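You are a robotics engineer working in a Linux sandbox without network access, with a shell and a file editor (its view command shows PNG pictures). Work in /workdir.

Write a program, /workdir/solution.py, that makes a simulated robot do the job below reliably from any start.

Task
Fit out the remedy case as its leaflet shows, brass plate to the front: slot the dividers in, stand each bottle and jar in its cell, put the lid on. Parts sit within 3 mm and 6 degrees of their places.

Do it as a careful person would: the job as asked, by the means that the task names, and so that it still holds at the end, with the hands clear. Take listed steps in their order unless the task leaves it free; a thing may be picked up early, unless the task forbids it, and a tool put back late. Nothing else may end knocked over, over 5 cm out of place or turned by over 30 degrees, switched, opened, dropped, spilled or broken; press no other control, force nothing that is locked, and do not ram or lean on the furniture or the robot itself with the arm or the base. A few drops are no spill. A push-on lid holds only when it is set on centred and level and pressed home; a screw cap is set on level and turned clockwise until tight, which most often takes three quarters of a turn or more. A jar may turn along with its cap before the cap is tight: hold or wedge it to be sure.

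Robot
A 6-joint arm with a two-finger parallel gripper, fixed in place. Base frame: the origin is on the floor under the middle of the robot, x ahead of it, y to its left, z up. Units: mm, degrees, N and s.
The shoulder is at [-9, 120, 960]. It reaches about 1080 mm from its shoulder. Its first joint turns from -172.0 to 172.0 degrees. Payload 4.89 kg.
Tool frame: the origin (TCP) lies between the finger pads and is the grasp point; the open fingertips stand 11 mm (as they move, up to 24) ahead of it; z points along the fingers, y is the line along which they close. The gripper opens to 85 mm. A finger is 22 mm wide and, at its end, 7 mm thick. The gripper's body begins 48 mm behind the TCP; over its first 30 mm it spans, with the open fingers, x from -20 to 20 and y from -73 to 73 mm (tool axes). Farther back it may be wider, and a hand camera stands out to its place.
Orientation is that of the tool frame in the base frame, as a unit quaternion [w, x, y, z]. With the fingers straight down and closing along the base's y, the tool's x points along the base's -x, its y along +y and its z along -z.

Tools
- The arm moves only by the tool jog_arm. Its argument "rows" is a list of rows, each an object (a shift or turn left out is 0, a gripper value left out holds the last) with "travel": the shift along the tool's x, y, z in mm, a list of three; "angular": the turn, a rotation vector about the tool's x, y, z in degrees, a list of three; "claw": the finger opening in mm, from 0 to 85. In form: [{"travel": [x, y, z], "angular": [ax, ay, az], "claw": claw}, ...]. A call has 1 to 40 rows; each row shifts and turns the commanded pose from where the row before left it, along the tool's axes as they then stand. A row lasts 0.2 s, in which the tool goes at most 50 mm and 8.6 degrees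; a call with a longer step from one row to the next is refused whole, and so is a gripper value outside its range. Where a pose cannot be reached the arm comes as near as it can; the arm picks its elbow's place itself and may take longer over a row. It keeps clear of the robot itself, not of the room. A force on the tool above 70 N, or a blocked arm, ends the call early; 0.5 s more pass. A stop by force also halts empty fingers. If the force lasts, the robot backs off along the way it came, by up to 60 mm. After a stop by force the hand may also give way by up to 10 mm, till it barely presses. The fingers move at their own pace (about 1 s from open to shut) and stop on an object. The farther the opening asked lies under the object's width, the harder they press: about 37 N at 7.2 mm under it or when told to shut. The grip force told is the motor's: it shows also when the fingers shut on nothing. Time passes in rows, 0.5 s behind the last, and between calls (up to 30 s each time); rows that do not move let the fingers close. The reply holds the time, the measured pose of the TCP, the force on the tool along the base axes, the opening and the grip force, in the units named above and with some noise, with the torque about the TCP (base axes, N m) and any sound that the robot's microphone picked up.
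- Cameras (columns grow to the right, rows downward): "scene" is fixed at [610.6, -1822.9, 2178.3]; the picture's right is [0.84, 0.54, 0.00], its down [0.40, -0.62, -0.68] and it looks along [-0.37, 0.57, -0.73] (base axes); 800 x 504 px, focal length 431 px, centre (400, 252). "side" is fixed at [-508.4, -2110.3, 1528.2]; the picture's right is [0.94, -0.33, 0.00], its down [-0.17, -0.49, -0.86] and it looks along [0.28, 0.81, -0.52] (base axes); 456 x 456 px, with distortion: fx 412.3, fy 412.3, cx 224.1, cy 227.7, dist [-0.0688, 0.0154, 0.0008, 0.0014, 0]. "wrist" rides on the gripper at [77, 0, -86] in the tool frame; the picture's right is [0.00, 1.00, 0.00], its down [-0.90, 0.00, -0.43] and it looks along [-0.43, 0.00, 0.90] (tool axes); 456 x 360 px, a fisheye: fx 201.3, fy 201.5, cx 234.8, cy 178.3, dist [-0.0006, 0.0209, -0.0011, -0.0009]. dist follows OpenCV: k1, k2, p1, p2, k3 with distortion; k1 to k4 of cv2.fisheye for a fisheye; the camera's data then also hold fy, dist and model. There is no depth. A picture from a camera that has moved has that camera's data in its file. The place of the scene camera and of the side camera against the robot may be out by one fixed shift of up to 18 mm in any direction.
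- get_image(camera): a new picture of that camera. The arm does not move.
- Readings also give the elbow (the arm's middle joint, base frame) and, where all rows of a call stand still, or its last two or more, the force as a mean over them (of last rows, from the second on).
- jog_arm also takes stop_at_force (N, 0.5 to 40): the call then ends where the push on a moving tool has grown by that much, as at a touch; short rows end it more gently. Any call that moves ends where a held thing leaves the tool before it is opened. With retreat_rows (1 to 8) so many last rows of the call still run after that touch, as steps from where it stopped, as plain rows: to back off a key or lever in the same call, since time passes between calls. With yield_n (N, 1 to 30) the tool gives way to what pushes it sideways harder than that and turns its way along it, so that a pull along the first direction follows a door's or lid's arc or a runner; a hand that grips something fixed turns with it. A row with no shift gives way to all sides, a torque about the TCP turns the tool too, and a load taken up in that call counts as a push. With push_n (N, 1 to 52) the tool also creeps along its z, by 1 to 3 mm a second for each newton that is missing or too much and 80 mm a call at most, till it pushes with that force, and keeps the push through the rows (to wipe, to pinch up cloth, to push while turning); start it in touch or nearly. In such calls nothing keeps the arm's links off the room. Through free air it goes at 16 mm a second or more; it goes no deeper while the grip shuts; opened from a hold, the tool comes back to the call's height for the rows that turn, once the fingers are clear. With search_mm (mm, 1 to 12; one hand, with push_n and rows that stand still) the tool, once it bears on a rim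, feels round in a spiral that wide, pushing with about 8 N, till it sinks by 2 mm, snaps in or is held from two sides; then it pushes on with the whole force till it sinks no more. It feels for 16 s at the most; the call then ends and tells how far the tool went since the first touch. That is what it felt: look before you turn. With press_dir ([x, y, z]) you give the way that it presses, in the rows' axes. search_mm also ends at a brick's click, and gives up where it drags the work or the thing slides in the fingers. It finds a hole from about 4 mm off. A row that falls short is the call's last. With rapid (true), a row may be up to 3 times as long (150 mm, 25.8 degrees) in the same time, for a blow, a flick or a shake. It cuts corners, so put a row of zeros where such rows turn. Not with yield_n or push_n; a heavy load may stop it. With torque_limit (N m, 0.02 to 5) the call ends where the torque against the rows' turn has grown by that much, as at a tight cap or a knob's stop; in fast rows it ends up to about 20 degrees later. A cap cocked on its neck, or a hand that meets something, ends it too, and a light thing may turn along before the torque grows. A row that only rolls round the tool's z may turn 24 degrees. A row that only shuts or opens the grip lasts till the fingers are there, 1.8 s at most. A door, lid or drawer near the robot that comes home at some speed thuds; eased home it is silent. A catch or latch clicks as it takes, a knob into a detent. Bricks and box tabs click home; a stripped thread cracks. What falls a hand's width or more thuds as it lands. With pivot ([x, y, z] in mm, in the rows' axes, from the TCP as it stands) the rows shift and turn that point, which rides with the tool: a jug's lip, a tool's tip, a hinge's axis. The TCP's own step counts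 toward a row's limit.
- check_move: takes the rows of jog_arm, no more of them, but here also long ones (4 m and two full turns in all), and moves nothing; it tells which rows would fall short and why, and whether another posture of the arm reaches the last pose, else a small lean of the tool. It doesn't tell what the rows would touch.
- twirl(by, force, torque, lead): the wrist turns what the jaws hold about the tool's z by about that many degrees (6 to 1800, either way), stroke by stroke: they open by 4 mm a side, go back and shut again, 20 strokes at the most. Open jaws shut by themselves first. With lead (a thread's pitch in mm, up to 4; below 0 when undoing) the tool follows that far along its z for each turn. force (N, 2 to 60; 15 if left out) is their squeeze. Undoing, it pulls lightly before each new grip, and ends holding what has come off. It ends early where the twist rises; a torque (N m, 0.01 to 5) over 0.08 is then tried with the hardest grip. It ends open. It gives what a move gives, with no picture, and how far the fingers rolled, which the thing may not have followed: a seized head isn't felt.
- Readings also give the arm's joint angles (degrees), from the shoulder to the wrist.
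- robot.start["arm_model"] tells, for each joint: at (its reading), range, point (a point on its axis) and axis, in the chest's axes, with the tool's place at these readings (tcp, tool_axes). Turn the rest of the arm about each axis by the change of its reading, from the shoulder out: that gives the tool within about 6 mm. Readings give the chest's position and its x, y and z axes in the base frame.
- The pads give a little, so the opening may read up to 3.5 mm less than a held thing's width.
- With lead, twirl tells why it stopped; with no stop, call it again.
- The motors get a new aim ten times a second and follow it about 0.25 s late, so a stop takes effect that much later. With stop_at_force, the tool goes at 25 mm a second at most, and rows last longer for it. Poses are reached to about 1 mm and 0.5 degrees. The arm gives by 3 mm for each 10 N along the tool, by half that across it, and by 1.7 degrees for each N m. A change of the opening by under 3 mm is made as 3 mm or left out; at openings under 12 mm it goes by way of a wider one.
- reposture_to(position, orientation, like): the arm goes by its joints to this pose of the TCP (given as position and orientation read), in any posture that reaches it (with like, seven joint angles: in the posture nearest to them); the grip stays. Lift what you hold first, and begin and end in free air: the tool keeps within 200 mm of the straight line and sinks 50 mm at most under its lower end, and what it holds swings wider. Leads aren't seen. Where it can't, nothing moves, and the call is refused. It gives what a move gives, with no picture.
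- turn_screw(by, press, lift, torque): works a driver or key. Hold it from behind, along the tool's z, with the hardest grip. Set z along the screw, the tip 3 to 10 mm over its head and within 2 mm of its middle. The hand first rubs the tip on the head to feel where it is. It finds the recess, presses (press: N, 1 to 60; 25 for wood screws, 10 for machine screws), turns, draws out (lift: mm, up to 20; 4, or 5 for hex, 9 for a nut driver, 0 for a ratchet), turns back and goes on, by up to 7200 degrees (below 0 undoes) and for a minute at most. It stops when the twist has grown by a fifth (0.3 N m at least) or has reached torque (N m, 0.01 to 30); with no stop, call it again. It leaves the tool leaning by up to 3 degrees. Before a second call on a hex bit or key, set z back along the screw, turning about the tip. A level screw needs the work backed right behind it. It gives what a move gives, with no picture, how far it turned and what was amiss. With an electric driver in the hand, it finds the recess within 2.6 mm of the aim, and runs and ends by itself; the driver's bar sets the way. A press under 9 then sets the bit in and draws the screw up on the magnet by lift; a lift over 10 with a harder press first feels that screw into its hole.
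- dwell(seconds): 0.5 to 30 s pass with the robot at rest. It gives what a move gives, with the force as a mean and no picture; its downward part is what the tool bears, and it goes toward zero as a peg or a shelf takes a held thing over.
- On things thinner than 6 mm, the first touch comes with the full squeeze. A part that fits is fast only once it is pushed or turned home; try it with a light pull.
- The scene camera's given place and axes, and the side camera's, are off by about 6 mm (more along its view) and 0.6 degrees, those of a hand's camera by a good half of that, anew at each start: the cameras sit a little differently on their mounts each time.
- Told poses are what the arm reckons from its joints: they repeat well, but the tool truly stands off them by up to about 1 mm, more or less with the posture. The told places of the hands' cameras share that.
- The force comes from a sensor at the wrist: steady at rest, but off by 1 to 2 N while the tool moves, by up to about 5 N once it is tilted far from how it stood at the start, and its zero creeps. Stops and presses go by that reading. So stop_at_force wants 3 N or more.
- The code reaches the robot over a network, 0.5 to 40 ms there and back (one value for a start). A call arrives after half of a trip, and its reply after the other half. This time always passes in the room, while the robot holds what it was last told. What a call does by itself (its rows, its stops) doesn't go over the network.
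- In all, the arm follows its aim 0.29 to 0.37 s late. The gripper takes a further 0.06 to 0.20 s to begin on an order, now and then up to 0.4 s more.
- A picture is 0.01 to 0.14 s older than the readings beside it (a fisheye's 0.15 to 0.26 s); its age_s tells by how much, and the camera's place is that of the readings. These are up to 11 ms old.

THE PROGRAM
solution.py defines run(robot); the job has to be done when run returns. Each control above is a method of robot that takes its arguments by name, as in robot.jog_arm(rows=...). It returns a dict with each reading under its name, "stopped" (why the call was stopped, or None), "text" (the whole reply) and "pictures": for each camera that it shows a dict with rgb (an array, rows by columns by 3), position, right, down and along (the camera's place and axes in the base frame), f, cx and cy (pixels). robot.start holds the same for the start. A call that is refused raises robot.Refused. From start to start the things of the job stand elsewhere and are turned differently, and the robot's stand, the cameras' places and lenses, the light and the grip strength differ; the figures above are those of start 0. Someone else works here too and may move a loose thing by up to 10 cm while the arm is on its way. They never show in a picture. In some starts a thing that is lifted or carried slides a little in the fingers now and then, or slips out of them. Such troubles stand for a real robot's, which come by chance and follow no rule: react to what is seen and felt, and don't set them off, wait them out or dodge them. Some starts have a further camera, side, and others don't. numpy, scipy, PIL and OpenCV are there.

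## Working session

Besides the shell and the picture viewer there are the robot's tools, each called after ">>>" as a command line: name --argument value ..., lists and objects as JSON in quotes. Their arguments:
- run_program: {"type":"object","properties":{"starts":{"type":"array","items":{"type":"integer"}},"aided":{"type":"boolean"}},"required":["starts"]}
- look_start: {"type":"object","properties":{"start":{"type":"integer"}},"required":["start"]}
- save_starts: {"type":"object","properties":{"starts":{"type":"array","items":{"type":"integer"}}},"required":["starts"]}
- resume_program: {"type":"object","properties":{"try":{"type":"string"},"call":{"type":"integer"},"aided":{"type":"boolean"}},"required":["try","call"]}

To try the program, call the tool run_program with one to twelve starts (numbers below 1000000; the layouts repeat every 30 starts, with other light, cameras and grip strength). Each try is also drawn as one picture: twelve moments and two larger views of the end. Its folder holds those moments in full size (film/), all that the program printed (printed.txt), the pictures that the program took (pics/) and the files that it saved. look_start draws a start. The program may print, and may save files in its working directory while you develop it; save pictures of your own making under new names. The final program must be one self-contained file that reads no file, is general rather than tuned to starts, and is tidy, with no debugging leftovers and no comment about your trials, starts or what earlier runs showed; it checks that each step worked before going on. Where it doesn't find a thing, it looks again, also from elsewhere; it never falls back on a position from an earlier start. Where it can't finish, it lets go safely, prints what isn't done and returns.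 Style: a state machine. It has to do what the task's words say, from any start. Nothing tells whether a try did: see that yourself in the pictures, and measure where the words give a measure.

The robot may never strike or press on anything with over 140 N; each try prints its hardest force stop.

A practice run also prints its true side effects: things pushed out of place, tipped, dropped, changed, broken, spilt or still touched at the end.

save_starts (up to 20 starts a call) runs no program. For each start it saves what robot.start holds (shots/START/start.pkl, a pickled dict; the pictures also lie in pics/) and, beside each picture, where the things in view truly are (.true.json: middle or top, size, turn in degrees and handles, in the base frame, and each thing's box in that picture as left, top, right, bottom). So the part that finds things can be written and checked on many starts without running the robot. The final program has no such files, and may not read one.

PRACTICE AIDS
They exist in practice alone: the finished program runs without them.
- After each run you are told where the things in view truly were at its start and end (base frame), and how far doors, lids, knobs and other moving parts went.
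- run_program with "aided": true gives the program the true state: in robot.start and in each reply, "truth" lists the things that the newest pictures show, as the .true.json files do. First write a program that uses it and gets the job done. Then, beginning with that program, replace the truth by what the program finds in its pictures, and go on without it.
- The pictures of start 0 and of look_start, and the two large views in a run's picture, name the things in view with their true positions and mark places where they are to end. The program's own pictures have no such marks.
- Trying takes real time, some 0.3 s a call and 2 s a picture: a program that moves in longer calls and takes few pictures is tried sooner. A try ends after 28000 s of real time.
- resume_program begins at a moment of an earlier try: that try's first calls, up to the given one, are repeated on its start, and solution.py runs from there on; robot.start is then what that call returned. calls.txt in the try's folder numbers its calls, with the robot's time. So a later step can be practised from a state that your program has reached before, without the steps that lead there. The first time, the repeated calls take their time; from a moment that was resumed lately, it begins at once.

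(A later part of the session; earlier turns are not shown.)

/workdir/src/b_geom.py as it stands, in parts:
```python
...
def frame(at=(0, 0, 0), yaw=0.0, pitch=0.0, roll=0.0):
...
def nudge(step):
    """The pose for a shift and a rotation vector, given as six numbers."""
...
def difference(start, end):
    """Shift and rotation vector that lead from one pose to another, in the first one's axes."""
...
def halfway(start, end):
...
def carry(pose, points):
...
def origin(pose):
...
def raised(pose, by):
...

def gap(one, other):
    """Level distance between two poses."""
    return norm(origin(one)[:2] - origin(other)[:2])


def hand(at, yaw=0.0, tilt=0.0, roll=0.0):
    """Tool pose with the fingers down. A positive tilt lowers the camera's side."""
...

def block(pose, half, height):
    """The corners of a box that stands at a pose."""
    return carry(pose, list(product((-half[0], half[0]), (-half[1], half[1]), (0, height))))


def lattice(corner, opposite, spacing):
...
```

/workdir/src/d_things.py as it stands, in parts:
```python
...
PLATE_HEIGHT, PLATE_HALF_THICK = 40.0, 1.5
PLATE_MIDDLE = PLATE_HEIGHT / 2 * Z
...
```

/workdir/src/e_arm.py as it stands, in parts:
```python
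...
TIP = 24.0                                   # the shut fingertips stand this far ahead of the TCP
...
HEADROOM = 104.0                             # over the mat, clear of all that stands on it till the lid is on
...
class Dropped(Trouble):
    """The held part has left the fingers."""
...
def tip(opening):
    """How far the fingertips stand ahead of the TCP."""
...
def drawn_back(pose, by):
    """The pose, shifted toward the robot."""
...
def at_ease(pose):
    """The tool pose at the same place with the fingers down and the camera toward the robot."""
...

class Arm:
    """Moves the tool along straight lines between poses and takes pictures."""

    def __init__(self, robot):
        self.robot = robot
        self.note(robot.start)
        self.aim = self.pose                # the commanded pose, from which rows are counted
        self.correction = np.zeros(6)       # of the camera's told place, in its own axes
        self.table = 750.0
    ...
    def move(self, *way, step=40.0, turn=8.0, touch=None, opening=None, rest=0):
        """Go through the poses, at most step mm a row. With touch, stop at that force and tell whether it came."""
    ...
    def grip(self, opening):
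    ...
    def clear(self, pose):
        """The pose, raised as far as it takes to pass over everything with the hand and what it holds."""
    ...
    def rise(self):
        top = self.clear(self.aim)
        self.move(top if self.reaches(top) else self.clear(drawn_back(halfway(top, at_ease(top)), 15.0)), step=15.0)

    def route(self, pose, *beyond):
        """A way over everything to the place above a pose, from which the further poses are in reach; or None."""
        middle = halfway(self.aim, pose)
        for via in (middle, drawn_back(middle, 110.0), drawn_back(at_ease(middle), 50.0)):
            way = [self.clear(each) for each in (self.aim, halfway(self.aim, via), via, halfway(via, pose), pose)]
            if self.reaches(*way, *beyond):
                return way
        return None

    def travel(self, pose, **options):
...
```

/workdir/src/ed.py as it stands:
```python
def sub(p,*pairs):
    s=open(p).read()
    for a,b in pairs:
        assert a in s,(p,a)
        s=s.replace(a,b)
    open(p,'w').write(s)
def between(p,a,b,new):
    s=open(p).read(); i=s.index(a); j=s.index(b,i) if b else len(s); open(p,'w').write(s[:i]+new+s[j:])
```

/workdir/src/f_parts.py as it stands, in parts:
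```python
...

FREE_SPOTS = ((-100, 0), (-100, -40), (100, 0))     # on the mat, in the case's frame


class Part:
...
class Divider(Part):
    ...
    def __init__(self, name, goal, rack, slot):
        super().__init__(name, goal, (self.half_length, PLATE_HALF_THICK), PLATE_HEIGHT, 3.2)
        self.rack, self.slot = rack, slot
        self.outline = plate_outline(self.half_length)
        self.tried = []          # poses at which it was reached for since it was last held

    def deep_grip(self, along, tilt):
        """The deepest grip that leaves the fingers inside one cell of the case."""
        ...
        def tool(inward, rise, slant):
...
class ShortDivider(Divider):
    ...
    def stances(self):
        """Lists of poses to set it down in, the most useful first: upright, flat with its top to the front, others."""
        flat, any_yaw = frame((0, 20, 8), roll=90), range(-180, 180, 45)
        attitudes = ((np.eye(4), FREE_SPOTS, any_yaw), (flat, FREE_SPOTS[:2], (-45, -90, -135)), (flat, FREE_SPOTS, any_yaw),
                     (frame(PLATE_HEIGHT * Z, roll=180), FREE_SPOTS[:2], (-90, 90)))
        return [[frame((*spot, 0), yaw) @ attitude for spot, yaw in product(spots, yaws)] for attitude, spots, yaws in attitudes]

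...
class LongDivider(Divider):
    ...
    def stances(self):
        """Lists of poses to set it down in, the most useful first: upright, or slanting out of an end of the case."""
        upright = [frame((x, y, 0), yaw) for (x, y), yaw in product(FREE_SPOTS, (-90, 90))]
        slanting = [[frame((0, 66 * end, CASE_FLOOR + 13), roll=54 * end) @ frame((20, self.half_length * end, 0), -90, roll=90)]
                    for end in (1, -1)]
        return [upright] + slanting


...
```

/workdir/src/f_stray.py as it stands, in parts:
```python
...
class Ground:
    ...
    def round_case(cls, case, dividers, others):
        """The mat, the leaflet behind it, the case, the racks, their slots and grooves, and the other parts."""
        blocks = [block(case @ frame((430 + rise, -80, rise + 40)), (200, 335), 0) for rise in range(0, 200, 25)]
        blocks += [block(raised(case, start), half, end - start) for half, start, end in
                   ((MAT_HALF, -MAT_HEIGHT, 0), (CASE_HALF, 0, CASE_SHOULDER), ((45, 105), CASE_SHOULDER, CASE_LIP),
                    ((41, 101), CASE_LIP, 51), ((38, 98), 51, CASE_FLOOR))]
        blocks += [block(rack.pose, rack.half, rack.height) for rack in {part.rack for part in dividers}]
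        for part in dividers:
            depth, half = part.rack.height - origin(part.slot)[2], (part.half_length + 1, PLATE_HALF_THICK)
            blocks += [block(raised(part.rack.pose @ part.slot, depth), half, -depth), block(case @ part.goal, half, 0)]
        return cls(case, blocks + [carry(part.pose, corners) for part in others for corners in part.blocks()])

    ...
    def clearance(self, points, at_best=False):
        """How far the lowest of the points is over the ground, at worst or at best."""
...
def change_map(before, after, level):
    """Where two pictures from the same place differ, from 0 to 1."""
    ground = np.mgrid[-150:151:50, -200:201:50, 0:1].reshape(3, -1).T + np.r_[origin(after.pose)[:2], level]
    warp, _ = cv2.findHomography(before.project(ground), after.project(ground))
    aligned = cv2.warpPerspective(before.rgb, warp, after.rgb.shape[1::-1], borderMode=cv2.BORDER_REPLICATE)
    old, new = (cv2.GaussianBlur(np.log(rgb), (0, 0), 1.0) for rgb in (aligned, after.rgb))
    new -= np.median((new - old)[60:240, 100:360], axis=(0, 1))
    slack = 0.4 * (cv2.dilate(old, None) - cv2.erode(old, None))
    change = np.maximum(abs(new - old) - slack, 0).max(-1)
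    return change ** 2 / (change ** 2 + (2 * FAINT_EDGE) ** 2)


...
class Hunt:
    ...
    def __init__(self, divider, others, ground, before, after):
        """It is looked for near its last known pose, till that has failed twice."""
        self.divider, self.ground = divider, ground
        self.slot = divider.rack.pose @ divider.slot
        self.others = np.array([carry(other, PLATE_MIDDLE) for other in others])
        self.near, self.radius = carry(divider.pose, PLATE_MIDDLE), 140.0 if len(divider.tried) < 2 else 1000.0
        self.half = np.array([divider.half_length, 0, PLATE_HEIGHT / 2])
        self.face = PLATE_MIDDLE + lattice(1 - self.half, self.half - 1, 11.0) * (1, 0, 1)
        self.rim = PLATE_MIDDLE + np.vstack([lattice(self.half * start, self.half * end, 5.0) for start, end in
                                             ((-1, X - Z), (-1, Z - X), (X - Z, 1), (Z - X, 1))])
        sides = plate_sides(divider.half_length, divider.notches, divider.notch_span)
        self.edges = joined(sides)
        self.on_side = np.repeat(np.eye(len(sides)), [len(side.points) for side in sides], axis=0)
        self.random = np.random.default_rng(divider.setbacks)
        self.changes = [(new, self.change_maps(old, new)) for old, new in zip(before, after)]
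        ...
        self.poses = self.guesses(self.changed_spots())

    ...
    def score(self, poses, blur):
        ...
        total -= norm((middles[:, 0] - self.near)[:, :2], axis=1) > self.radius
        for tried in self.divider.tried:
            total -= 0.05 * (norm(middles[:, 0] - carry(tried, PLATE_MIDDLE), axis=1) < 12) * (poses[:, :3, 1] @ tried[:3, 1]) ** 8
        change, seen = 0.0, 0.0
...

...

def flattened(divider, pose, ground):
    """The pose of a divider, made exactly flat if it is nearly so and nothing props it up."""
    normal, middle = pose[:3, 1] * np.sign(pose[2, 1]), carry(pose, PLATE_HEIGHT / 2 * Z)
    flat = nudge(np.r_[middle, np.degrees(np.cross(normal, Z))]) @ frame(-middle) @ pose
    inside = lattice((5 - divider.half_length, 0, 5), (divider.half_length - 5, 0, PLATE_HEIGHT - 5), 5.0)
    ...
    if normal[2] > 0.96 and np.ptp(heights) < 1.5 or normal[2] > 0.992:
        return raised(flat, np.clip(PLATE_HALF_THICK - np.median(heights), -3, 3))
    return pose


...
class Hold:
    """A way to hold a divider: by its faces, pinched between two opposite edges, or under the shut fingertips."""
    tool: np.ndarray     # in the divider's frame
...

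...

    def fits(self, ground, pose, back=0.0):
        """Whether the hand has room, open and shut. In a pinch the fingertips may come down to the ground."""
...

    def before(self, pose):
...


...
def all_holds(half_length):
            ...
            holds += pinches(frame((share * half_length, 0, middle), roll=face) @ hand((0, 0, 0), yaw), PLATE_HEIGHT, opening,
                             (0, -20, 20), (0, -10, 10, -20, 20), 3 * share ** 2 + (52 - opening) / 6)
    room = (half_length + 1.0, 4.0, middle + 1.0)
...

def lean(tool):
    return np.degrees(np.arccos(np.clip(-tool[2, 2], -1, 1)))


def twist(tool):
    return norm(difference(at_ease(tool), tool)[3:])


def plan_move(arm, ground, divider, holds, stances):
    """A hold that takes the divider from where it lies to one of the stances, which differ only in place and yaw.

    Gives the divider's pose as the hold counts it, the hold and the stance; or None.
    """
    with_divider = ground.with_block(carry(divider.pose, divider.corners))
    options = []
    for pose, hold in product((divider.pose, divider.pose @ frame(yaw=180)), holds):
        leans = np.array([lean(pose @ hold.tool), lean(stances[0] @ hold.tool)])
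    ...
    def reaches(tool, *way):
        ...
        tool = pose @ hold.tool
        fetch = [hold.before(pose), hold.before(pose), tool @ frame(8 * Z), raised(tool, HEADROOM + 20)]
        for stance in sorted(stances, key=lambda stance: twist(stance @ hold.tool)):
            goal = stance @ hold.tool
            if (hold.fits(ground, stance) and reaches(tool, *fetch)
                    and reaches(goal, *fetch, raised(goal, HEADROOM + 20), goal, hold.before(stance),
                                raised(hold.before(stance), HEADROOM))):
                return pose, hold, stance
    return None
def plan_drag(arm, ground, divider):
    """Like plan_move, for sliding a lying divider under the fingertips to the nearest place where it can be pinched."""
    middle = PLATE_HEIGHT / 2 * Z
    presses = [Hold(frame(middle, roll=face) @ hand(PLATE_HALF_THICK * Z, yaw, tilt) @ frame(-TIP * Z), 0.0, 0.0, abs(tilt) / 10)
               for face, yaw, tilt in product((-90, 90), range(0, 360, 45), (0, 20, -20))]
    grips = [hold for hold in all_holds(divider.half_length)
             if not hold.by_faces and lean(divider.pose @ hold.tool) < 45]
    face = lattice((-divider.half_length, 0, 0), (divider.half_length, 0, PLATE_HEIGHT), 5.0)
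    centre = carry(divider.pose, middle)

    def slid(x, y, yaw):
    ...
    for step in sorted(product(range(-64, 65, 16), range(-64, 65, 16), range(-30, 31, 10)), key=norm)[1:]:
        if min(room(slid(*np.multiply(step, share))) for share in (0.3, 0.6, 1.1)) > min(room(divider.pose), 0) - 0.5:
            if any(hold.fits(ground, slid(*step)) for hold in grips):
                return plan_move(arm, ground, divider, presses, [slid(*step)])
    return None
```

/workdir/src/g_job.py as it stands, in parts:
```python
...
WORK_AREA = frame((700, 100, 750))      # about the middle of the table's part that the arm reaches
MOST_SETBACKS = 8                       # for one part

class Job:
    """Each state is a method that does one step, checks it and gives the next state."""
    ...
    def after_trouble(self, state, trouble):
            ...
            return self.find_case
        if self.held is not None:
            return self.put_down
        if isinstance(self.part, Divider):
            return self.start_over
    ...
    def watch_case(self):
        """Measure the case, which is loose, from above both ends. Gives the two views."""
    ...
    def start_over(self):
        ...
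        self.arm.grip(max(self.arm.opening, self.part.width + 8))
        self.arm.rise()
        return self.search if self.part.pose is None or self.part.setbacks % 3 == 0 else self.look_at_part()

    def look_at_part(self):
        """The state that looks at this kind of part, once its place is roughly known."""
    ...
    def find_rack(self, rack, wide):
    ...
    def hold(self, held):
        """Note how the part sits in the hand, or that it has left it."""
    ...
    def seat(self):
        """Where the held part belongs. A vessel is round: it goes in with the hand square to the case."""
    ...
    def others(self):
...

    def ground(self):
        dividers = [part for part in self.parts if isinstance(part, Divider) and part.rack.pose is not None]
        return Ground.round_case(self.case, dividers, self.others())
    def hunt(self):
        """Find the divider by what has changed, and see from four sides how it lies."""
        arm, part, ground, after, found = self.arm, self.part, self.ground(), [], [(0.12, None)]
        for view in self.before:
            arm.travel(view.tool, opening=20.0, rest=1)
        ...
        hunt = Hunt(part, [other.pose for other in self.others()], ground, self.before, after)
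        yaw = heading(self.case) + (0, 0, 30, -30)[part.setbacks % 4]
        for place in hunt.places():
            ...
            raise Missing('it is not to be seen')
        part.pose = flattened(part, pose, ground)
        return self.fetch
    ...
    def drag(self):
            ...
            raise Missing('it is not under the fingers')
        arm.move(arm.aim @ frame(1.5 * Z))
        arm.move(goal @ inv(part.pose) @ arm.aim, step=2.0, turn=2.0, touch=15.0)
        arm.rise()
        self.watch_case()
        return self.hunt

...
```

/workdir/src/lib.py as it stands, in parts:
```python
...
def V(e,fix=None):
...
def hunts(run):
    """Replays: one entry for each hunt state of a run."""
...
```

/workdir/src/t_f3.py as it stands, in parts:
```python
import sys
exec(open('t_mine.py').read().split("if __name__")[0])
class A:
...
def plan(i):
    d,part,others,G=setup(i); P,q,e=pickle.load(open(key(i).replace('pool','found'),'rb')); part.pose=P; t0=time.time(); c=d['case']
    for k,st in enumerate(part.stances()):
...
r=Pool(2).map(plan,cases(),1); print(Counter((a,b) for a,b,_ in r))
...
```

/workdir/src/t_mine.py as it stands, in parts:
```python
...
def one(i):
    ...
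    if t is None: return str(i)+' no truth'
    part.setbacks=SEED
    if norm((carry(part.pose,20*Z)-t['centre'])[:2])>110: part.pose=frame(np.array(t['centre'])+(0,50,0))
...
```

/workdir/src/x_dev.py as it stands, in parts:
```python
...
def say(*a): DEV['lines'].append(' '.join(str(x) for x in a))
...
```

View /workdir/v/a.png

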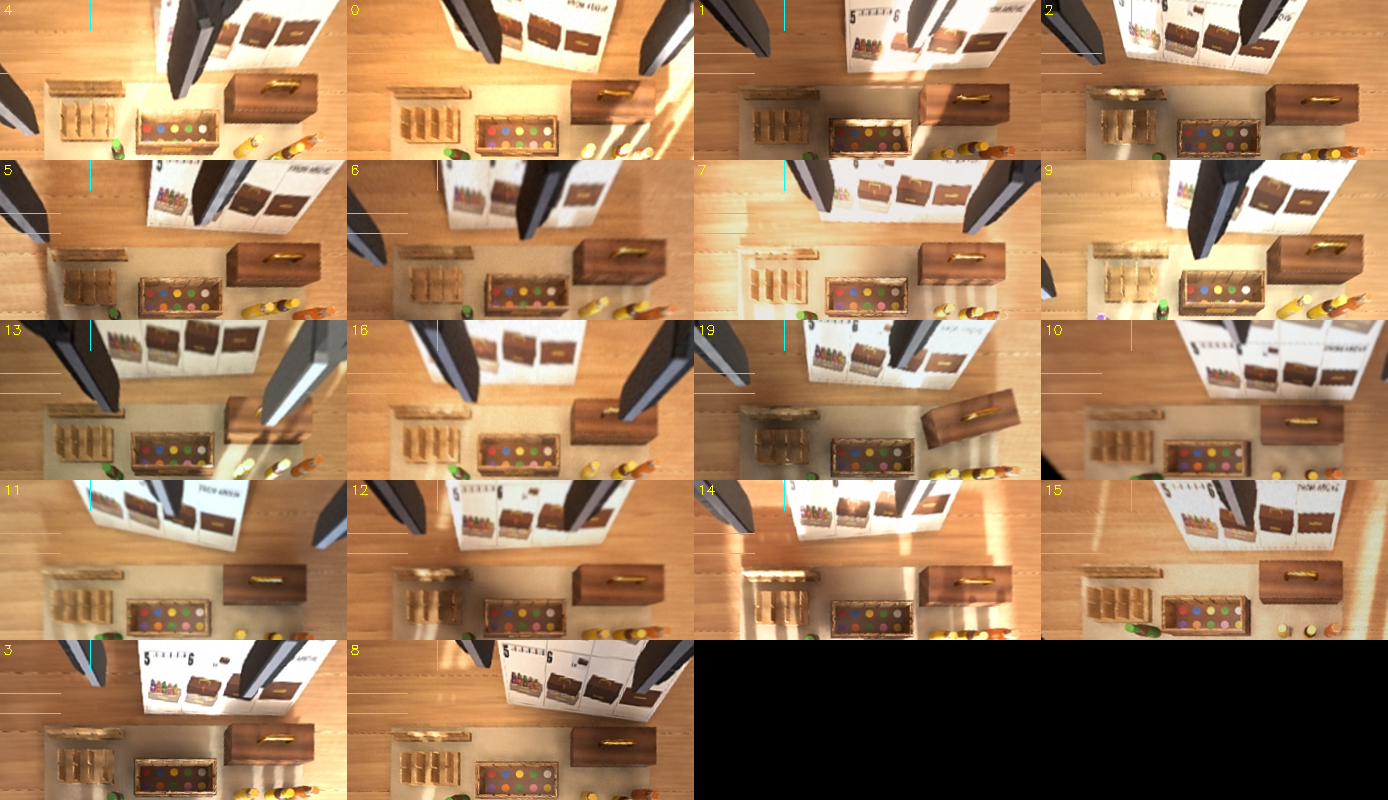

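```bash
cd /workdir/src; python - <<'E'
from ed import *
sub('b_geom.py',("def gap(one","""def turned(pose, rotation, pivot):
    return nudge(np.r_[pivot, rotation]) @ frame(-pivot) @ pose


def gap(one"""),("\n\n\n\ndef block","\n\n\ndef block"))
sub('e_arm.py',("class Arm:",'''def lean(tool):
    """How far the fingers point away from straight down."""
    return np.degrees(np.arccos(np.clip(-tool[2, 2], -1, 1)))


def leant(tool, factor):
    """The tool pose with its lean scaled by a factor."""
    axis = np.cross(tool[:3, 2], Z)
    return turned(tool, (factor - 1) * lean(tool) * axis / (norm(axis) + 1e-9), origin(tool))


def twist(tool):
    return norm(difference(at_ease(tool), tool)[3:])


class Arm:'''),
("""        self.move(top if self.reaches(top) else self.clear(drawn_back(halfway(top, at_ease(top)), 15.0)), step=15.0)
""","""        easier = (self.clear(drawn_back(pose, 15.0)) for pose in (top, leant(top, 0.5), halfway(top, at_ease(top))))
        self.move(next((pose for pose in (top, *easier) if self.reaches(pose)), top), step=15.0)
"""),
("drawn_back(at_ease(middle), 50.0)):","drawn_back(at_ease(middle), 50.0), leant(middle, 0.0)):"))
between('f_stray.py',"def lean(tool)","def plan_move","")
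sub('f_stray.py',
("frame((430 + rise, -80, rise + 40)), (200, 335), 0)","frame((425 + rise, -115, rise + 40)), (200, 305), 0)"),
("""carry(pose, PLATE_HEIGHT / 2 * Z)
    flat = nudge(np.r_[middle, np.degrees(np.cross(normal, Z))]) @ frame(-middle) @ pose""","""carry(pose, PLATE_MIDDLE)
    flat = turned(pose, np.degrees(np.cross(normal, Z)), middle)"""),
("""    aligned = cv2.warpPerspective(before.rgb, warp, after.rgb.shape[1::-1], borderMode=cv2.BORDER_REPLICATE)
""","""    aligned = cv2.warpPerspective(before.rgb, warp, after.rgb.shape[1::-1], borderMode=cv2.BORDER_REPLICATE)
    shift, _ = cv2.phaseCorrelate(*(np.log(rgb[20:200, 100:360, 2]) for rgb in (aligned, after.rgb)),
                                  cv2.createHanningWindow((260, 180), cv2.CV_32F))
    if 1.0 < norm(shift) < 30.0:    # the mat has slid on the table
        aligned = ndimage.shift(aligned, (shift[1], shift[0], 0), order=1, mode='nearest')
"""),
("""        for tried in self.divider.tried:
""","""        total += 0.06 * (abs(carry(inv(self.slot), rim)[..., 1]).max(1) < 6)    # it most often falls back where it was
        for tried in self.divider.tried:
"""),
("""        fetch = [hold.before(pose), hold.before(pose), tool @ frame(8 * Z), raised(tool, HEADROOM + 20)]
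""","""        fetch = [hold.before(pose), hold.before(pose), tool @ frame(8 * Z), leant(tool, 1.1), raised(tool, HEADROOM + 20)]
"""),
("""            if (hold.fits(ground, stance) and reaches(tool, *fetch)
                    and reaches(goal, *fetch, raised(goal, HEADROOM + 20), goal, hold.before(stance),
                                raised(hold.before(stance), HEADROOM))):
""","""            back = leant(hold.before(stance), 1.1)
            if (hold.fits(ground, stance) and reaches(tool, *fetch)
                    and reaches(goal, *fetch, raised(goal, HEADROOM + 20), goal, back, raised(back, HEADROOM))):
"""),
("""    middle = PLATE_HEIGHT / 2 * Z
    presses = [Hold(frame(middle, roll=face) @ hand(PLATE_HALF_THICK * Z, yaw, tilt) @ frame(-TIP * Z), 0.0, 0.0, abs(tilt) / 10)
               for face, yaw, tilt in product((-90, 90), range(0, 360, 45), (0, 20, -20))]
""","""    presses = [Hold(frame(PLATE_MIDDLE, roll=face) @ hand(PLATE_HALF_THICK * Z, yaw, tilt) @ frame(-tip(opening) * Z),
                    0.0, opening, (abs(tilt) - opening) / 10)
               for face, yaw, tilt, opening in product((-90, 90), range(0, 360, 30), (0, 20, -20), (36.0, 16.0, 0.0))
               if opening * abs(np.cos(np.radians(yaw))) < 20]
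"""),
("centre = carry(divider.pose, middle)","centre = carry(divider.pose, PLATE_MIDDLE)"),
("or under the shut fingertips","or under the fingertips"),
("""            if any(hold.fits(ground, slid(*step)) for hold in grips):
                return plan_move(arm, ground, divider, presses, [slid(*step)])""","""            if any(hold.fits(ground, slid(*step)) for hold in grips):
                return plan_move(arm, ground, divider, presses, [slid(*np.multiply(step, 1.3))])"""),
("(0.3, 0.6, 1.1)","(0.3, 0.6, 1.0, 1.3)"),
)
sub('f_parts.py',
("# on the mat, in the case's frame\n","# on the mat, in the case's frame\nFLAT = frame((0, 20, 8), roll=90)                   # a divider just over such a spot\n"),
("""        flat, any_yaw = frame((0, 20, 8), roll=90), range(-180, 180, 45)
        attitudes = ((np.eye(4), FREE_SPOTS, any_yaw), (flat, FREE_SPOTS[:2], (-45, -90, -135)), (flat, FREE_SPOTS, any_yaw),
""","""        any_yaw = range(-180, 180, 45)
        attitudes = ((np.eye(4), FREE_SPOTS, any_yaw), (FLAT, FREE_SPOTS[:2], (-45, -90, -135)), (FLAT, FREE_SPOTS, any_yaw),
"""),
("upright, or slanting out of an end of the case.","upright, slanting out of an end of the case, flat."),
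("return [upright] + slanting","return [upright, *slanting, [stance @ FLAT for stance in upright]]"),
("since it was last held\n","since it was last held\n        self.hunts = 0\n"))
sub('g_job.py',
("MOST_SETBACKS = 8                       # for one part","MOST_SETBACKS, MOST_HUNTS = 10, 16      # for one part"),
("""        if self.held is not None:
            return self.put_down
        if isinstance""","""        if state == self.survey and self.part.setbacks < 4:
            return self.survey
        if self.held is not None:
            return self.put_down
        if isinstance"""),
("""        return self.search if self.part.pose is None or self.part.setbacks % 3 == 0 else self.look_at_part()
""","""        in_doubt = self.part.pose is None or self.part.setbacks % 3 == 0 and not self.before
        return self.search if in_doubt else self.look_at_part()
"""),
("""        arm, part, ground, after, found = self.arm, self.part, self.ground(), [], [(0.12, None)]
""","""        arm, part, after, found = self.arm, self.part, [], [(0.15, None)]
        part.hunts += 1
        if part.hunts > MOST_HUNTS:
            return self.give_up
        ground = self.measure_ground()
"""),
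("[part.setbacks % 4]","[len(part.tried) % 4]"),("(0, 0, 30, -30)","(0, 30, -30, 0)"),
("""    def ground(self):
""","""    def measure_ground(self):
        \"\"\"If the case has moved, the mat may have slid with all that stands on it.\"\"\"
        case = self.case
        self.watch_case()
        if norm(difference(case, self.case) * (1, 1, 1, 0, 0, 4)) > 1.5:
            for rack in {part.rack for part in self.parts if isinstance(part, Divider)}:
                pose = self.find_rack(rack, wide=False)
                rack.pose = rack.pose if pose is None else pose
            for part in self.others():
                if part.done or isinstance(part, Divider):
                    part.pose = self.case @ part.goal if part.done else part.rack.pose @ part.slot
        return self.ground()

    def ground(self):
"""),
("""        arm.rise()
        self.watch_case()
        return self.look_at_part()""","""        arm.rise()
        return self.look_at_part()"""),
("""        arm.move(arm.aim @ frame(1.5 * Z))
        arm.move(goal @ inv(part.pose) @ arm.aim, step=2.0, turn=2.0, touch=15.0)
        arm.rise()
        self.watch_case()
""","""        arm.move(arm.aim @ frame(2.0 * Z), rest=2)
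        arm.move(goal @ inv(part.pose) @ arm.aim, step=2.0, turn=2.0, touch=12.0)
        arm.move(arm.aim @ frame(-10.0 * Z))
        arm.rise()
        part.pose, part.tried = goal, part.tried[:-1]
"""))
sub('f_stray.py',("default_rng(divider.setbacks)","default_rng(divider.hunts)"))
sub('t_mine.py',("part.setbacks=SEED","part.hunts=SEED"))
E
python t_f3.py | grep -v "kind 0"; cat > t_ph.py <<'E'
exec(open('lib.py').read())
_p=cv2.phaseCorrelate
def pc(*a): r=_p(*a); o.append('%.1f'%norm(r[0])); return r
cv2.phaseCorrelate=pc
for run in ('021_start99','021_start106','021_start94'):
    for d in hunts(run):
        o=[]
        for a,b in zip(d['record'],d['after']): change_map(V(a),V(b),777)
        print(*o,end=' | ')
    print()
E
python t_ph.py
```

```text
Counter({(0, 's'): 51, (1, 's'): 25, (0, 'l'): 11, ('drag', 's'): 7, ('drag', 'l'): 4, (2, 'l'): 2, (1, 'l'): 2, (2, 's'): 1, (3, 's'): 1})
1 s [-1 52 12] n0 kind drag w 0.0 [ 0 2 20] c-3.6 l0 0 t13 3 [ 40  0 22  0 -13  0]
8 l [171 251 -4] n18 kind 2 w 40.0 [94 -2 20] c4.2 l18 54 t65 98
9 l [177 254 -4] n17 kind 1 w 40.0 [-25 -2 20] c1.2 l17 54 t72 113
10 s [-1 53 12] n0 kind drag
17 l [139 252 36] n54 kind 1 w 40.0 [-50 -1 20] c1.4 l49 34 t61 115
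35 s [ 6 72 37] n36 kind drag w 0.0 [ 0 2 20] c-3.6 l36 36 t36 40 [ 4  2  0  7 -11 -3]
36 l [167 252 -3] n27 kind drag w 0.0 [ 0 2 20] c-3.6 l27 27 t28 33 [38 10 19 0 12 -6]
t101', 1) s [ 26 138  1] n0 kind drag w 0.0 [ 0 2 20] c-3.6 l0 0 t72 59 [ 4  0  1  0 -13  0]
100', 11) l [177 250 -5] n20 kind drag w 0.0 [ 0 2 20] c-3.6 l20 20 t32 32 [ 0 7 20 0 0 0]
100', 12) l [177 250 -5] n20 kind drag w 0.0 [ 0 -2 20] c-3.6 l20 20 t32 32 [ 0 -7 20 0 0 0]
100', 13) l [177 249 -4] n20 kind drag w 0.0 [ 0 2 20] c-3.6 l20 20 t33 32 [ 0 7 20 0 0 0]
100', 17) l [178 249 -4] n18 kind 2 w 40.0 [85 -2 20] c3.2 l18 54 t63 102
t102', 0) s [ 0 -4 12] n0 kind drag w 0.0 [ 0 2 20] c-3.6 l0 0 t3 10 [-4 0 1 0 13 0]
t102', 1) s [-1 -5 11] n0 kind drag w 0.0 [ 0 2 20] c-3.6 l0 0 t3 10 [-4 0 1 0 13 0]
t102', 2) s [ 0 -4 11] n0 kind drag w 0.0 [ 0 2 20] c-3.6 l0 0 t3 10 [-4 0 1 0 13 0]
t105', 1) s [-100  1  19] n90 kind 2 w 81.0 [ 0 5 27] c4.0 l45 45 t48 47
rt94', 7) s [107 219 26] n63 kind 3 w 3.2 [ 3 0 23] c0.0 l27 15 t74 81
0.0 0.1 0.1 1.0 | 0.2 0.0 0.2 0.2 | 0.1 0.0 0.5 0.1 | 0.2 0.2 0.2 0.2 | 0.3 0.1 0.2 0.2 | 0.0 0.1 0.1 0.2 | 0.2 0.2 0.1 0.3 | 2.3 2.1 3.1 3.2 | 2.5 3.1 3.2 3.1 | 2.9 2.3 3.2 3.5 | 2.1 2.1 3.2 3.3 | 
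0.3 0.2 0.1 0.3 | 0.5 0.0 0.2 0.3 | 0.5 0.1 0.2 0.3 | 0.1 0.1 0.1 0.5 | 0.1 0.1 0.1 0.4 | 0.5 0.2 0.6 0.6 | 0.2 0.2 0.4 0.6 | 2.2 2.1 2.3 3.1 | 2.3 2.1 2.3 3.0 | 
0.1 0.4 0.1 0.1 | 0.1 0.4 0.2 0.2 | 0.1 0.3 0.3 0.1 | 0.1 0.1 0.4 0.1 | 0.2 0.1 0.6 0.2 | 0.1 0.7 0.6 0.0 | 0.2 0.6 0.4 0.6 | 0.1 0.4 0.2 0.4 | 0.0 0.3 0.4 0.4 | 0.2 0.1 0.4 0.6 | 0.3 0.3 0.3 0.4 | 
```

```bash
cd /workdir/src; python - <<'E'
from ed import *
sub('f_stray.py',("(0, -20, 20), (0, -10, 10, -20, 20), 3","(0, -20, 20), range(-20, 21, 5), 3"),
("""        return raised(flat, np.clip(PLATE_HALF_THICK - np.median(heights), -3, 3))
    return pose
""","""        return raised(flat, np.clip(PLATE_HALF_THICK - np.median(heights), -3, 3))
    return raised(pose, np.clip(-ground.clearance(carry(pose, divider.corners), at_best=True), 0, 3))
"""),("def flattened(","def bedded("),("The pose of a divider, made exactly flat if it is nearly so and nothing props it up.","The seen pose of a divider, laid on the ground: exactly flat if it is nearly so and nothing props it up."))
sub('g_job.py',("flattened(","bedded("))
sub('t_mine.py',("flattened(","bedded("))
sub('t_f3.py',("part.pose=P;","part.pose=bedded(part,P,G);"))
E
python t_f3.py | grep -v "kind 0" | grep -E " l |Count"; cat > x_drop.py <<'E'
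# ---- harness: my own drops, to practise the recovery
KINDS=['rack','rack','rackroll','wayroll','way','case','none','none','none']
_ins=Job.insert; DONE=set()
def _insert(j):
    arm,part=j.arm,j.part
    if part.name in DONE: return _ins(j)
    DONE.add(part.name); rng=np.random.default_rng(int(abs(j.case[0,3]*1000))%100000+len(DONE))
    kind=rng.choice(KINDS if isinstance(part,ShortDivider) else ['rack','rackroll','rackroll','wayroll'])
    if kind=='none': return _ins(j)
    home=part.rack.pose@part.slot; roll=rng.choice([-1,1])*rng.uniform(10,20)*('roll' in kind)
    if 'rack' in kind: pose=drawn_back(home,rng.uniform(0,10))@frame((rng.uniform(-3,3),rng.uniform(-3,3),rng.uniform(35,90)),rng.uniform(-2,2),rng.uniform(-8,8),roll)
    elif 'way' in kind: pose=home@nudge(difference(home,j.seat())*rng.uniform(.1,.6))@frame(pitch=rng.uniform(-10,10),roll=roll)
    else: pose=j.seat()@frame((rng.uniform(-3,15),rng.uniform(-4,15),0),0,rng.uniform(-10,10))
    try:
        arm.travel(pose@j.grip)
        if 'rack' in kind: arm.move(pose@j.grip,step=10)
    except Trouble as e: say('harness',e)
    say('DROP',kind); arm.grip(30.0); arm.move(arm.aim,rest=4)
    raise Dropped('harness')
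Job.insert=_insert
Job.report=lambda j: print([p.name for p in j.parts[:5] if not p.done])
_np=Job.next_part
Job.next_part=lambda j: j.report if j.parts[4].done else _np(j)
E
./mk.sh x_dev.py x_drop.py
```

```text
Counter({(0, 's'): 51, (1, 's'): 25, (0, 'l'): 11, ('drag', 's'): 7, (1, 'l'): 6, (2, 'l'): 1, ('drag', 'l'): 1, (2, 's'): 1, (3, 's'): 1})
8 l [171 251 -4] n18 kind 2 w 40.0 [94 -2 20] c4.2 l18 54 t65 98
9 l [177 254 -4] n17 kind 1 w 40.0 [ 0 -2 20] c1.0 l17 54 t71 112
17 l [139 252 36] n54 kind 1 w 40.0 [-50 -1 20] c1.4 l49 34 t61 115
36 l [167 252 -1] n27 kind drag w 0.0 [ 0 2 20] c-3.6 l27 27 t34 34 [ 0 9 19 0 0 0]
100', 11) l [177 250 -3] n20 kind 1 w 40.0 [25 -2 20] c1.2 l20 54 t66 120
100', 12) l [177 250 -3] n20 kind 1 w 40.0 [ 0 -3 20] c2.7 l15 54 t66 118
100', 13) l [177 249 -3] n20 kind 1 w 40.0 [50 -2 20] c1.8 l20 54 t64 119
100', 17) l [178 249 -3] n18 kind 1 w 40.0 [ 0 -2 20] c1.0 l18 54 t67 120/workdir/src/t_f3.py:11: RuntimeWarning: invalid value encountered in arccos
  o=[str(i)[-9:],d['name'][:1],np.rint(carry(inv(c)@part.pose,20*Z)).astype(int),'n%.0f'%np.degrees(np.arccos(abs(part.pose[2,1]))),'kind',k]
/workdir/src/t_f3.py:11: RuntimeWarning: invalid value encountered in arccos
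  o=[str(i)[-9:],d['name'][:1],np.rint(carry(inv(c)@part.pose,20*Z)).astype(int),'n%.0f'%np.degrees(np.arccos(abs(part.pose[2,1]))),'kind',k]
```

>>> run_program --starts '[90,100,105,101,97,92]' --aided true

```text
start 90: the program ran to its end; ended at 992 s after 1087 calls; force stops 0; side effects: none; picture: runs/023_start90/film.png
truly, at the start (base frame, mm): short divider middle [760.0, 537.0, 775.0], turned -86.0 degrees; short divider middle [763.0, 497.0, 775.0], turned -86.0 degrees; short divider middle [766.0, 457.0, 775.0], turned -86.0 degrees; short divider middle [769.0, 418.0, 775.0], turned -86.0 degrees; long divider middle [857.0, 485.0, 775.0], turned -86.0 degrees; hawthorn tincture bottle middle [647.0, 57.0, 791.0], turned -86.0 degrees; valerian tincture bottle middle [602.0, 449.0, 791.0], turned -10.0 degrees; arnica tincture bottle middle [726.0, -57.0, 791.0], turned -86.0 degrees; thyme tincture bottle middle [682.0, 381.0, 791.0], turned -86.0 degrees; yarrow tincture bottle middle [666.0, -122.0, 791.0], turned -86.0 degrees; corked violet jar middle [613.0, 556.0, 792.0], turned -86.0 degrees; corked marigold jar middle [719.0, -109.0, 792.0], turned -168.0 degrees; corked sage jar middle [657.0, -2.0, 792.0], turned -86.0 degrees; corked rose jar middle [620.0, 401.0, 792.0], turned -86.0 degrees; corked linden jar middle [719.0, 33.0, 792.0], turned -86.0 degrees; case lid middle [859.0, -22.0, 796.0], turned -86.0 degrees
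truly, at the end (base frame, mm): short divider middle [744.0, 285.0, 782.0], turned -86.0 degrees; short divider middle [747.0, 245.0, 782.0], turned -86.0 degrees; short divider middle [750.0, 205.0, 782.0], turned -86.0 degrees; short divider middle [753.0, 165.0, 782.0], turned -86.0 degrees; long divider middle [748.0, 225.0, 782.0], turned 94.0 degrees; hawthorn tincture bottle middle [647.0, 57.0, 791.0], turned -86.0 degrees; valerian tincture bottle middle [602.0, 449.0, 791.0], turned -10.0 degrees; arnica tincture bottle middle [726.0, -57.0, 791.0], turned -86.0 degrees; thyme tincture bottle middle [682.0, 381.0, 791.0], turned -86.0 degrees; yarrow tincture bottle middle [666.0, -122.0, 791.0], turned -86.0 degrees; corked violet jar middle [613.0, 556.0, 792.0], turned -86.0 degrees; corked marigold jar middle [719.0, -109.0, 792.0], turned -168.0 degrees; corked sage jar middle [657.0, -2.0, 792.0], turned -86.0 degrees; corked rose jar middle [620.0, 401.0, 792.0], turned -85.0 degrees; corked linden jar middle [719.0, 33.0, 792.0], turned -86.0 degrees; case lid middle [859.0, -22.0, 796.0], turned -86.0 degrees
short divider 3: the part slipped out of the fingers
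short divider 3: the part slipped out of the fingers
short divider 3: the fingers shut to 0 mm
short divider 3: the fingers shut to 0 mm
short divider 3: the fingers met something on the way to it
short divider 3: the fingers shut to 0 mm
long divider: the part slipped out of the fingers
long divider: harness
[]

start 100: the program ran to its end; ended at 2782 s after 1985 calls; force stops 0; side effects: none; picture: runs/023_start100/film.png
truly, at the start (base frame, mm): short divider middle [555.0, 624.0, 775.0], turned -76.0 degrees; short divider middle [565.0, 585.0, 775.0], turned -76.0 degrees; short divider middle [575.0, 546.0, 775.0], turned -76.0 degrees; short divider middle [584.0, 508.0, 775.0], turned -76.0 degrees; long divider middle [660.0, 589.0, 775.0], turned -76.0 degrees; hawthorn tincture bottle middle [525.0, 132.0, 791.0], turned -76.0 degrees; valerian tincture bottle middle [429.0, 530.0, 791.0], turned -76.0 degrees; arnica tincture bottle middle [622.0, 32.0, 791.0], turned -76.0 degrees; thyme tincture bottle middle [505.0, 456.0, 791.0], turned -76.0 degrees; yarrow tincture bottle middle [574.0, -42.0, 791.0], turned -76.0 degrees; corked violet jar middle [407.0, 618.0, 792.0], turned -76.0 degrees; corked marigold jar middle [642.0, -25.0, 792.0], turned -76.0 degrees; corked sage jar middle [544.0, 75.0, 792.0], turned -76.0 degrees; corked rose jar middle [440.0, 466.0, 792.0], turned -76.0 degrees; corked linden jar middle [600.0, 120.0, 792.0], turned -76.0 degrees; case lid middle [747.0, 90.0, 796.0], turned -76.0 degrees
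truly, at the end (base frame, mm): short divider middle [601.0, 401.0, 782.0], turned -48.0 degrees; short divider middle [628.0, 372.0, 782.0], turned -48.0 degrees; short divider middle [655.0, 342.0, 782.0], turned 132.0 degrees; short divider middle [682.0, 313.0, 782.0], turned -48.0 degrees; long divider middle [549.0, 501.0, 788.0], turned 136.0 degrees; hawthorn tincture bottle middle [525.0, 132.0, 791.0], turned -76.0 degrees; valerian tincture bottle middle [429.0, 530.0, 791.0], turned -76.0 degrees; arnica tincture bottle middle [622.0, 32.0, 791.0], turned -76.0 degrees; thyme tincture bottle middle [505.0, 456.0, 791.0], turned -76.0 degrees; yarrow tincture bottle middle [574.0, -42.0, 791.0], turned -76.0 degrees; corked violet jar middle [407.0, 618.0, 792.0], turned -76.0 degrees; corked marigold jar middle [642.0, -25.0, 792.0], turned -76.0 degrees; corked sage jar middle [544.0, 75.0, 792.0], turned -76.0 degrees; corked rose jar middle [440.0, 466.0, 792.0], turned -76.0 degrees; corked linden jar middle [600.0, 120.0, 792.0], turned -76.0 degrees; case lid middle [747.0, 90.0, 796.0], turned -76.0 degrees
short divider 1: harness
short divider 1: the part slipped out of the fingers
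short divider 1: it did not go in
short divider 2: harness
short divider 2: the part slipped out of the fingers
short divider 2: the part slipped out of the fingers
short divider 2: the part slipped out of the fingers
short divider 3: harness
long divider: harness
long divider: the fingers shut to 0 mm
long divider: the fingers met something on the way to it
long divider: it is not under the fingers
long divider: it is not under the fingers
long divider: the fingers cannot get at it
long divider: the fingers cannot get at it
long divider: the fingers cannot get at it
long divider: the fingers shut to 32 mm
long divider: the fingers shut to 32 mm
long divider: the fingers shut to 33 mm
['long divider']

start 105: the program ran to its end; ended at 625 s after 634 calls; force stops 0; side effects: none; picture: runs/023_start105/film.png
truly, at the start (base frame, mm): short divider middle [644.0, 664.0, 775.0], turned -77.0 degrees; short divider middle [653.0, 625.0, 775.0], turned -77.0 degrees; short divider middle [662.0, 586.0, 775.0], turned -77.0 degrees; short divider middle [670.0, 547.0, 775.0], turned -77.0 degrees; long divider middle [748.0, 626.0, 775.0], turned -77.0 degrees; hawthorn tincture bottle middle [600.0, 173.0, 791.0], turned -77.0 degrees; valerian tincture bottle middle [516.0, 574.0, 791.0], turned -77.0 degrees; arnica tincture bottle middle [694.0, 71.0, 791.0], turned -77.0 degrees; thyme tincture bottle middle [602.0, 504.0, 791.0], turned 107.0 degrees; yarrow tincture bottle middle [653.0, 18.0, 791.0], turned 17.0 degrees; corked violet jar middle [496.0, 662.0, 792.0], turned -77.0 degrees; corked marigold jar middle [712.0, 13.0, 792.0], turned -77.0 degrees; corked sage jar middle [618.0, 115.0, 792.0], turned -77.0 degrees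; corked rose jar middle [525.0, 510.0, 792.0], turned -77.0 degrees; corked linden jar middle [681.0, 143.0, 792.0], turned 19.0 degrees; case lid middle [821.0, 125.0, 796.0], turned -77.0 degrees
truly, at the end (base frame, mm): short divider middle [662.0, 413.0, 782.0], turned -78.0 degrees; short divider middle [671.0, 374.0, 782.0], turned -78.0 degrees; short divider middle [680.0, 335.0, 782.0], turned -78.0 degrees; short divider middle [688.0, 296.0, 782.0], turned -78.0 degrees; long divider middle [675.0, 354.0, 782.0], turned 102.0 degrees; hawthorn tincture bottle middle [600.0, 173.0, 791.0], turned -77.0 degrees; valerian tincture bottle middle [516.0, 574.0, 791.0], turned -77.0 degrees; arnica tincture bottle middle [694.0, 71.0, 791.0], turned -77.0 degrees; thyme tincture bottle middle [602.0, 504.0, 791.0], turned 107.0 degrees; yarrow tincture bottle middle [653.0, 18.0, 791.0], turned 17.0 degrees; corked violet jar middle [496.0, 662.0, 792.0], turned -77.0 degrees; corked marigold jar middle [712.0, 13.0, 792.0], turned -77.0 degrees; corked sage jar middle [618.0, 115.0, 792.0], turned -77.0 degrees; corked rose jar middle [525.0, 510.0, 792.0], turned -77.0 degrees; corked linden jar middle [681.0, 143.0, 792.0], turned 19.0 degrees; case lid middle [821.0, 125.0, 796.0], turned -77.0 degrees
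short divider 1: harness
short divider 3: harness
short divider 3: the part slipped out of the fingers
long divider: harness
[]

start 101: the program ran to its end; ended at 1037 s after 768 calls; force stops 0; side effects: none; picture: runs/023_start101/film.png
truly, at the start (base frame, mm): short divider middle [613.0, 557.0, 775.0], turned -78.0 degrees; short divider middle [622.0, 517.0, 775.0], turned -78.0 degrees; short divider middle [630.0, 478.0, 775.0], turned -78.0 degrees; short divider middle [639.0, 439.0, 775.0], turned -78.0 degrees; long divider middle [717.0, 518.0, 775.0], turned -78.0 degrees; hawthorn tincture bottle middle [586.0, 59.0, 791.0], turned -105.0 degrees; valerian tincture bottle middle [484.0, 467.0, 791.0], turned -78.0 degrees; arnica tincture bottle middle [651.0, -39.0, 791.0], turned -144.0 degrees; thyme tincture bottle middle [557.0, 391.0, 791.0], turned -78.0 degrees; yarrow tincture bottle middle [610.0, -109.0, 791.0], turned -78.0 degrees; corked violet jar middle [467.0, 531.0, 792.0], turned -142.0 degrees; corked marigold jar middle [667.0, -115.0, 792.0], turned 29.0 degrees; corked sage jar middle [580.0, -10.0, 792.0], turned 141.0 degrees; corked rose jar middle [493.0, 403.0, 792.0], turned -78.0 degrees; corked linden jar middle [641.0, 51.0, 792.0], turned -78.0 degrees; case lid middle [787.0, 16.0, 796.0], turned -78.0 degrees
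truly, at the end (base frame, mm): short divider middle [632.0, 305.0, 782.0], turned -78.0 degrees; short divider middle [640.0, 266.0, 782.0], turned -78.0 degrees; short divider middle [648.0, 226.0, 782.0], turned -78.0 degrees; short divider middle [656.0, 188.0, 782.0], turned 102.0 degrees; long divider middle [644.0, 246.0, 782.0], turned 102.0 degrees; hawthorn tincture bottle middle [586.0, 59.0, 791.0], turned -105.0 degrees; valerian tincture bottle middle [484.0, 467.0, 791.0], turned -78.0 degrees; arnica tincture bottle middle [651.0, -39.0, 791.0], turned -144.0 degrees; thyme tincture bottle middle [557.0, 391.0, 791.0], turned -78.0 degrees; yarrow tincture bottle middle [610.0, -109.0, 791.0], turned -78.0 degrees; corked violet jar middle [467.0, 531.0, 792.0], turned -142.0 degrees; corked marigold jar middle [667.0, -115.0, 792.0], turned 29.0 degrees; corked sage jar middle [580.0, -10.0, 792.0], turned 141.0 degrees; corked rose jar middle [493.0, 403.0, 792.0], turned -78.0 degrees; corked linden jar middle [641.0, 51.0, 792.0], turned -78.0 degrees; case lid middle [787.0, 16.0, 796.0], turned -78.0 degrees
short divider 1: harness
short divider 3: harness
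long divider: harness
long divider: it did not go in
long divider: it did not go in
long divider: it did not go in
long divider: it did not go in
long divider: it does not go in
[]

start 97: the program ran to its end; ended at 1207 s after 917 calls; force stops 0; side effects: none; picture: runs/023_start97/film.png
truly, at the start (base frame, mm): short divider middle [703.0, 460.0, 775.0], turned -82.0 degrees; short divider middle [709.0, 421.0, 775.0], turned -82.0 degrees; short divider middle [715.0, 381.0, 775.0], turned -82.0 degrees; short divider middle [721.0, 342.0, 775.0], turned -82.0 degrees; long divider middle [804.0, 415.0, 775.0], turned -82.0 degrees; hawthorn tincture bottle middle [623.0, -26.0, 791.0], turned -82.0 degrees; valerian tincture bottle middle [568.0, 380.0, 791.0], turned -82.0 degrees; arnica tincture bottle middle [710.0, -135.0, 791.0], turned -82.0 degrees; thyme tincture bottle middle [636.0, 299.0, 791.0], turned -82.0 degrees; yarrow tincture bottle middle [654.0, -204.0, 791.0], turned -82.0 degrees; corked violet jar middle [555.0, 469.0, 792.0], turned -82.0 degrees; corked marigold jar middle [707.0, -192.0, 792.0], turned 58.0 degrees; corked sage jar middle [637.0, -85.0, 792.0], turned -82.0 degrees; corked rose jar middle [573.0, 315.0, 792.0], turned -82.0 degrees; corked linden jar middle [707.0, -63.0, 792.0], turned -148.0 degrees; case lid middle [840.0, -91.0, 796.0], turned -82.0 degrees
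truly, at the end (base frame, mm): short divider middle [704.0, 207.0, 782.0], turned -82.0 degrees; short divider middle [709.0, 167.0, 782.0], turned -82.0 degrees; short divider middle [715.0, 128.0, 782.0], turned -83.0 degrees; short divider middle [720.0, 88.0, 782.0], turned -82.0 degrees; long divider middle [712.0, 148.0, 782.0], turned 98.0 degrees; hawthorn tincture bottle middle [623.0, -27.0, 791.0], turned -82.0 degrees; valerian tincture bottle middle [568.0, 380.0, 791.0], turned -82.0 degrees; arnica tincture bottle middle [710.0, -135.0, 791.0], turned -82.0 degrees; thyme tincture bottle middle [636.0, 299.0, 791.0], turned -82.0 degrees; yarrow tincture bottle middle [654.0, -204.0, 791.0], turned -82.0 degrees; corked violet jar middle [555.0, 469.0, 792.0], turned -82.0 degrees; corked marigold jar middle [707.0, -192.0, 792.0], turned 58.0 degrees; corked sage jar middle [637.0, -85.0, 792.0], turned -82.0 degrees; corked rose jar middle [573.0, 315.0, 792.0], turned -82.0 degrees; corked linden jar middle [707.0, -63.0, 792.0], turned -148.0 degrees; case lid middle [840.0, -91.0, 796.0], turned -82.0 degrees
short divider 1: harness
short divider 2: the part slipped out of the fingers
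short divider 2: harness
short divider 4: harness
long divider: harness
[]

start 92: the program ran to its end; ended at 963 s after 711 calls; force stops 0; side effects: none; picture: runs/023_start92/film.png
truly, at the start (base frame, mm): short divider middle [747.0, 302.0, 775.0], turned -98.0 degrees; short divider middle [742.0, 263.0, 775.0], turned -98.0 degrees; short divider middle [736.0, 223.0, 775.0], turned -98.0 degrees; short divider middle [731.0, 183.0, 775.0], turned -98.0 degrees; long divider middle [831.0, 230.0, 775.0], turned -98.0 degrees; hawthorn tincture bottle middle [518.0, -142.0, 791.0], turned -14.0 degrees; valerian tincture bottle middle [595.0, 262.0, 791.0], turned -98.0 degrees; arnica tincture bottle middle [589.0, -272.0, 791.0], turned -98.0 degrees; thyme tincture bottle middle [638.0, 165.0, 791.0], turned -98.0 degrees; yarrow tincture bottle middle [517.0, -323.0, 791.0], turned -98.0 degrees; corked violet jar middle [607.0, 351.0, 792.0], turned -98.0 degrees; corked marigold jar middle [586.0, -332.0, 792.0], turned -98.0 degrees; corked sage jar middle [533.0, -204.0, 792.0], turned -98.0 degrees; corked rose jar middle [582.0, 198.0, 792.0], turned -98.0 degrees; corked linden jar middle [590.0, -196.0, 792.0], turned 29.0 degrees; case lid middle [726.0, -265.0, 796.0], turned -98.0 degrees
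truly, at the end (base frame, mm): short divider middle [747.0, 302.0, 775.0], turned -98.0 degrees; short divider middle [742.0, 263.0, 775.0], turned -98.0 degrees; short divider middle [737.0, 225.0, 775.0], turned -98.0 degrees; short divider middle [566.0, -25.0, 754.0], turned -173.0 degrees; long divider middle [831.0, 230.0, 775.0], turned -98.0 degrees; hawthorn tincture bottle middle [518.0, -142.0, 791.0], turned -14.0 degrees; valerian tincture bottle middle [595.0, 262.0, 791.0], turned -98.0 degrees; arnica tincture bottle middle [589.0, -272.0, 791.0], turned -98.0 degrees; thyme tincture bottle middle [638.0, 165.0, 791.0], turned -98.0 degrees; yarrow tincture bottle middle [517.0, -323.0, 791.0], turned -98.0 degrees; corked violet jar middle [607.0, 351.0, 792.0], turned -98.0 degrees; corked marigold jar middle [586.0, -332.0, 792.0], turned -98.0 degrees; corked sage jar middle [533.0, -204.0, 792.0], turned -98.0 degrees; corked rose jar middle [582.0, 198.0, 792.0], turned -98.0 degrees; corked linden jar middle [590.0, -196.0, 792.0], turned 29.0 degrees; case lid middle [726.0, -265.0, 796.0], turned -98.0 degrees
short divider 1: harness
short divider 1: the fingers shut to 0 mm
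short divider 1: the fingers shut to 72 mm
short divider 1: the fingers shut to 70 mm
short divider 1: the fingers shut to 31 mm
short divider 1: the fingers shut to 73 mm
short divider 1: the fingers shut to 72 mm
short divider 1: the fingers shut to 70 mm
short divider 1: the fingers shut to 0 mm
short divider 1: the fingers shut to 0 mm
short divider 1: the fingers shut to 72 mm
['short divider 1', 'short divider 2', 'short divider 3', 'short divider 4', 'long divider']
```

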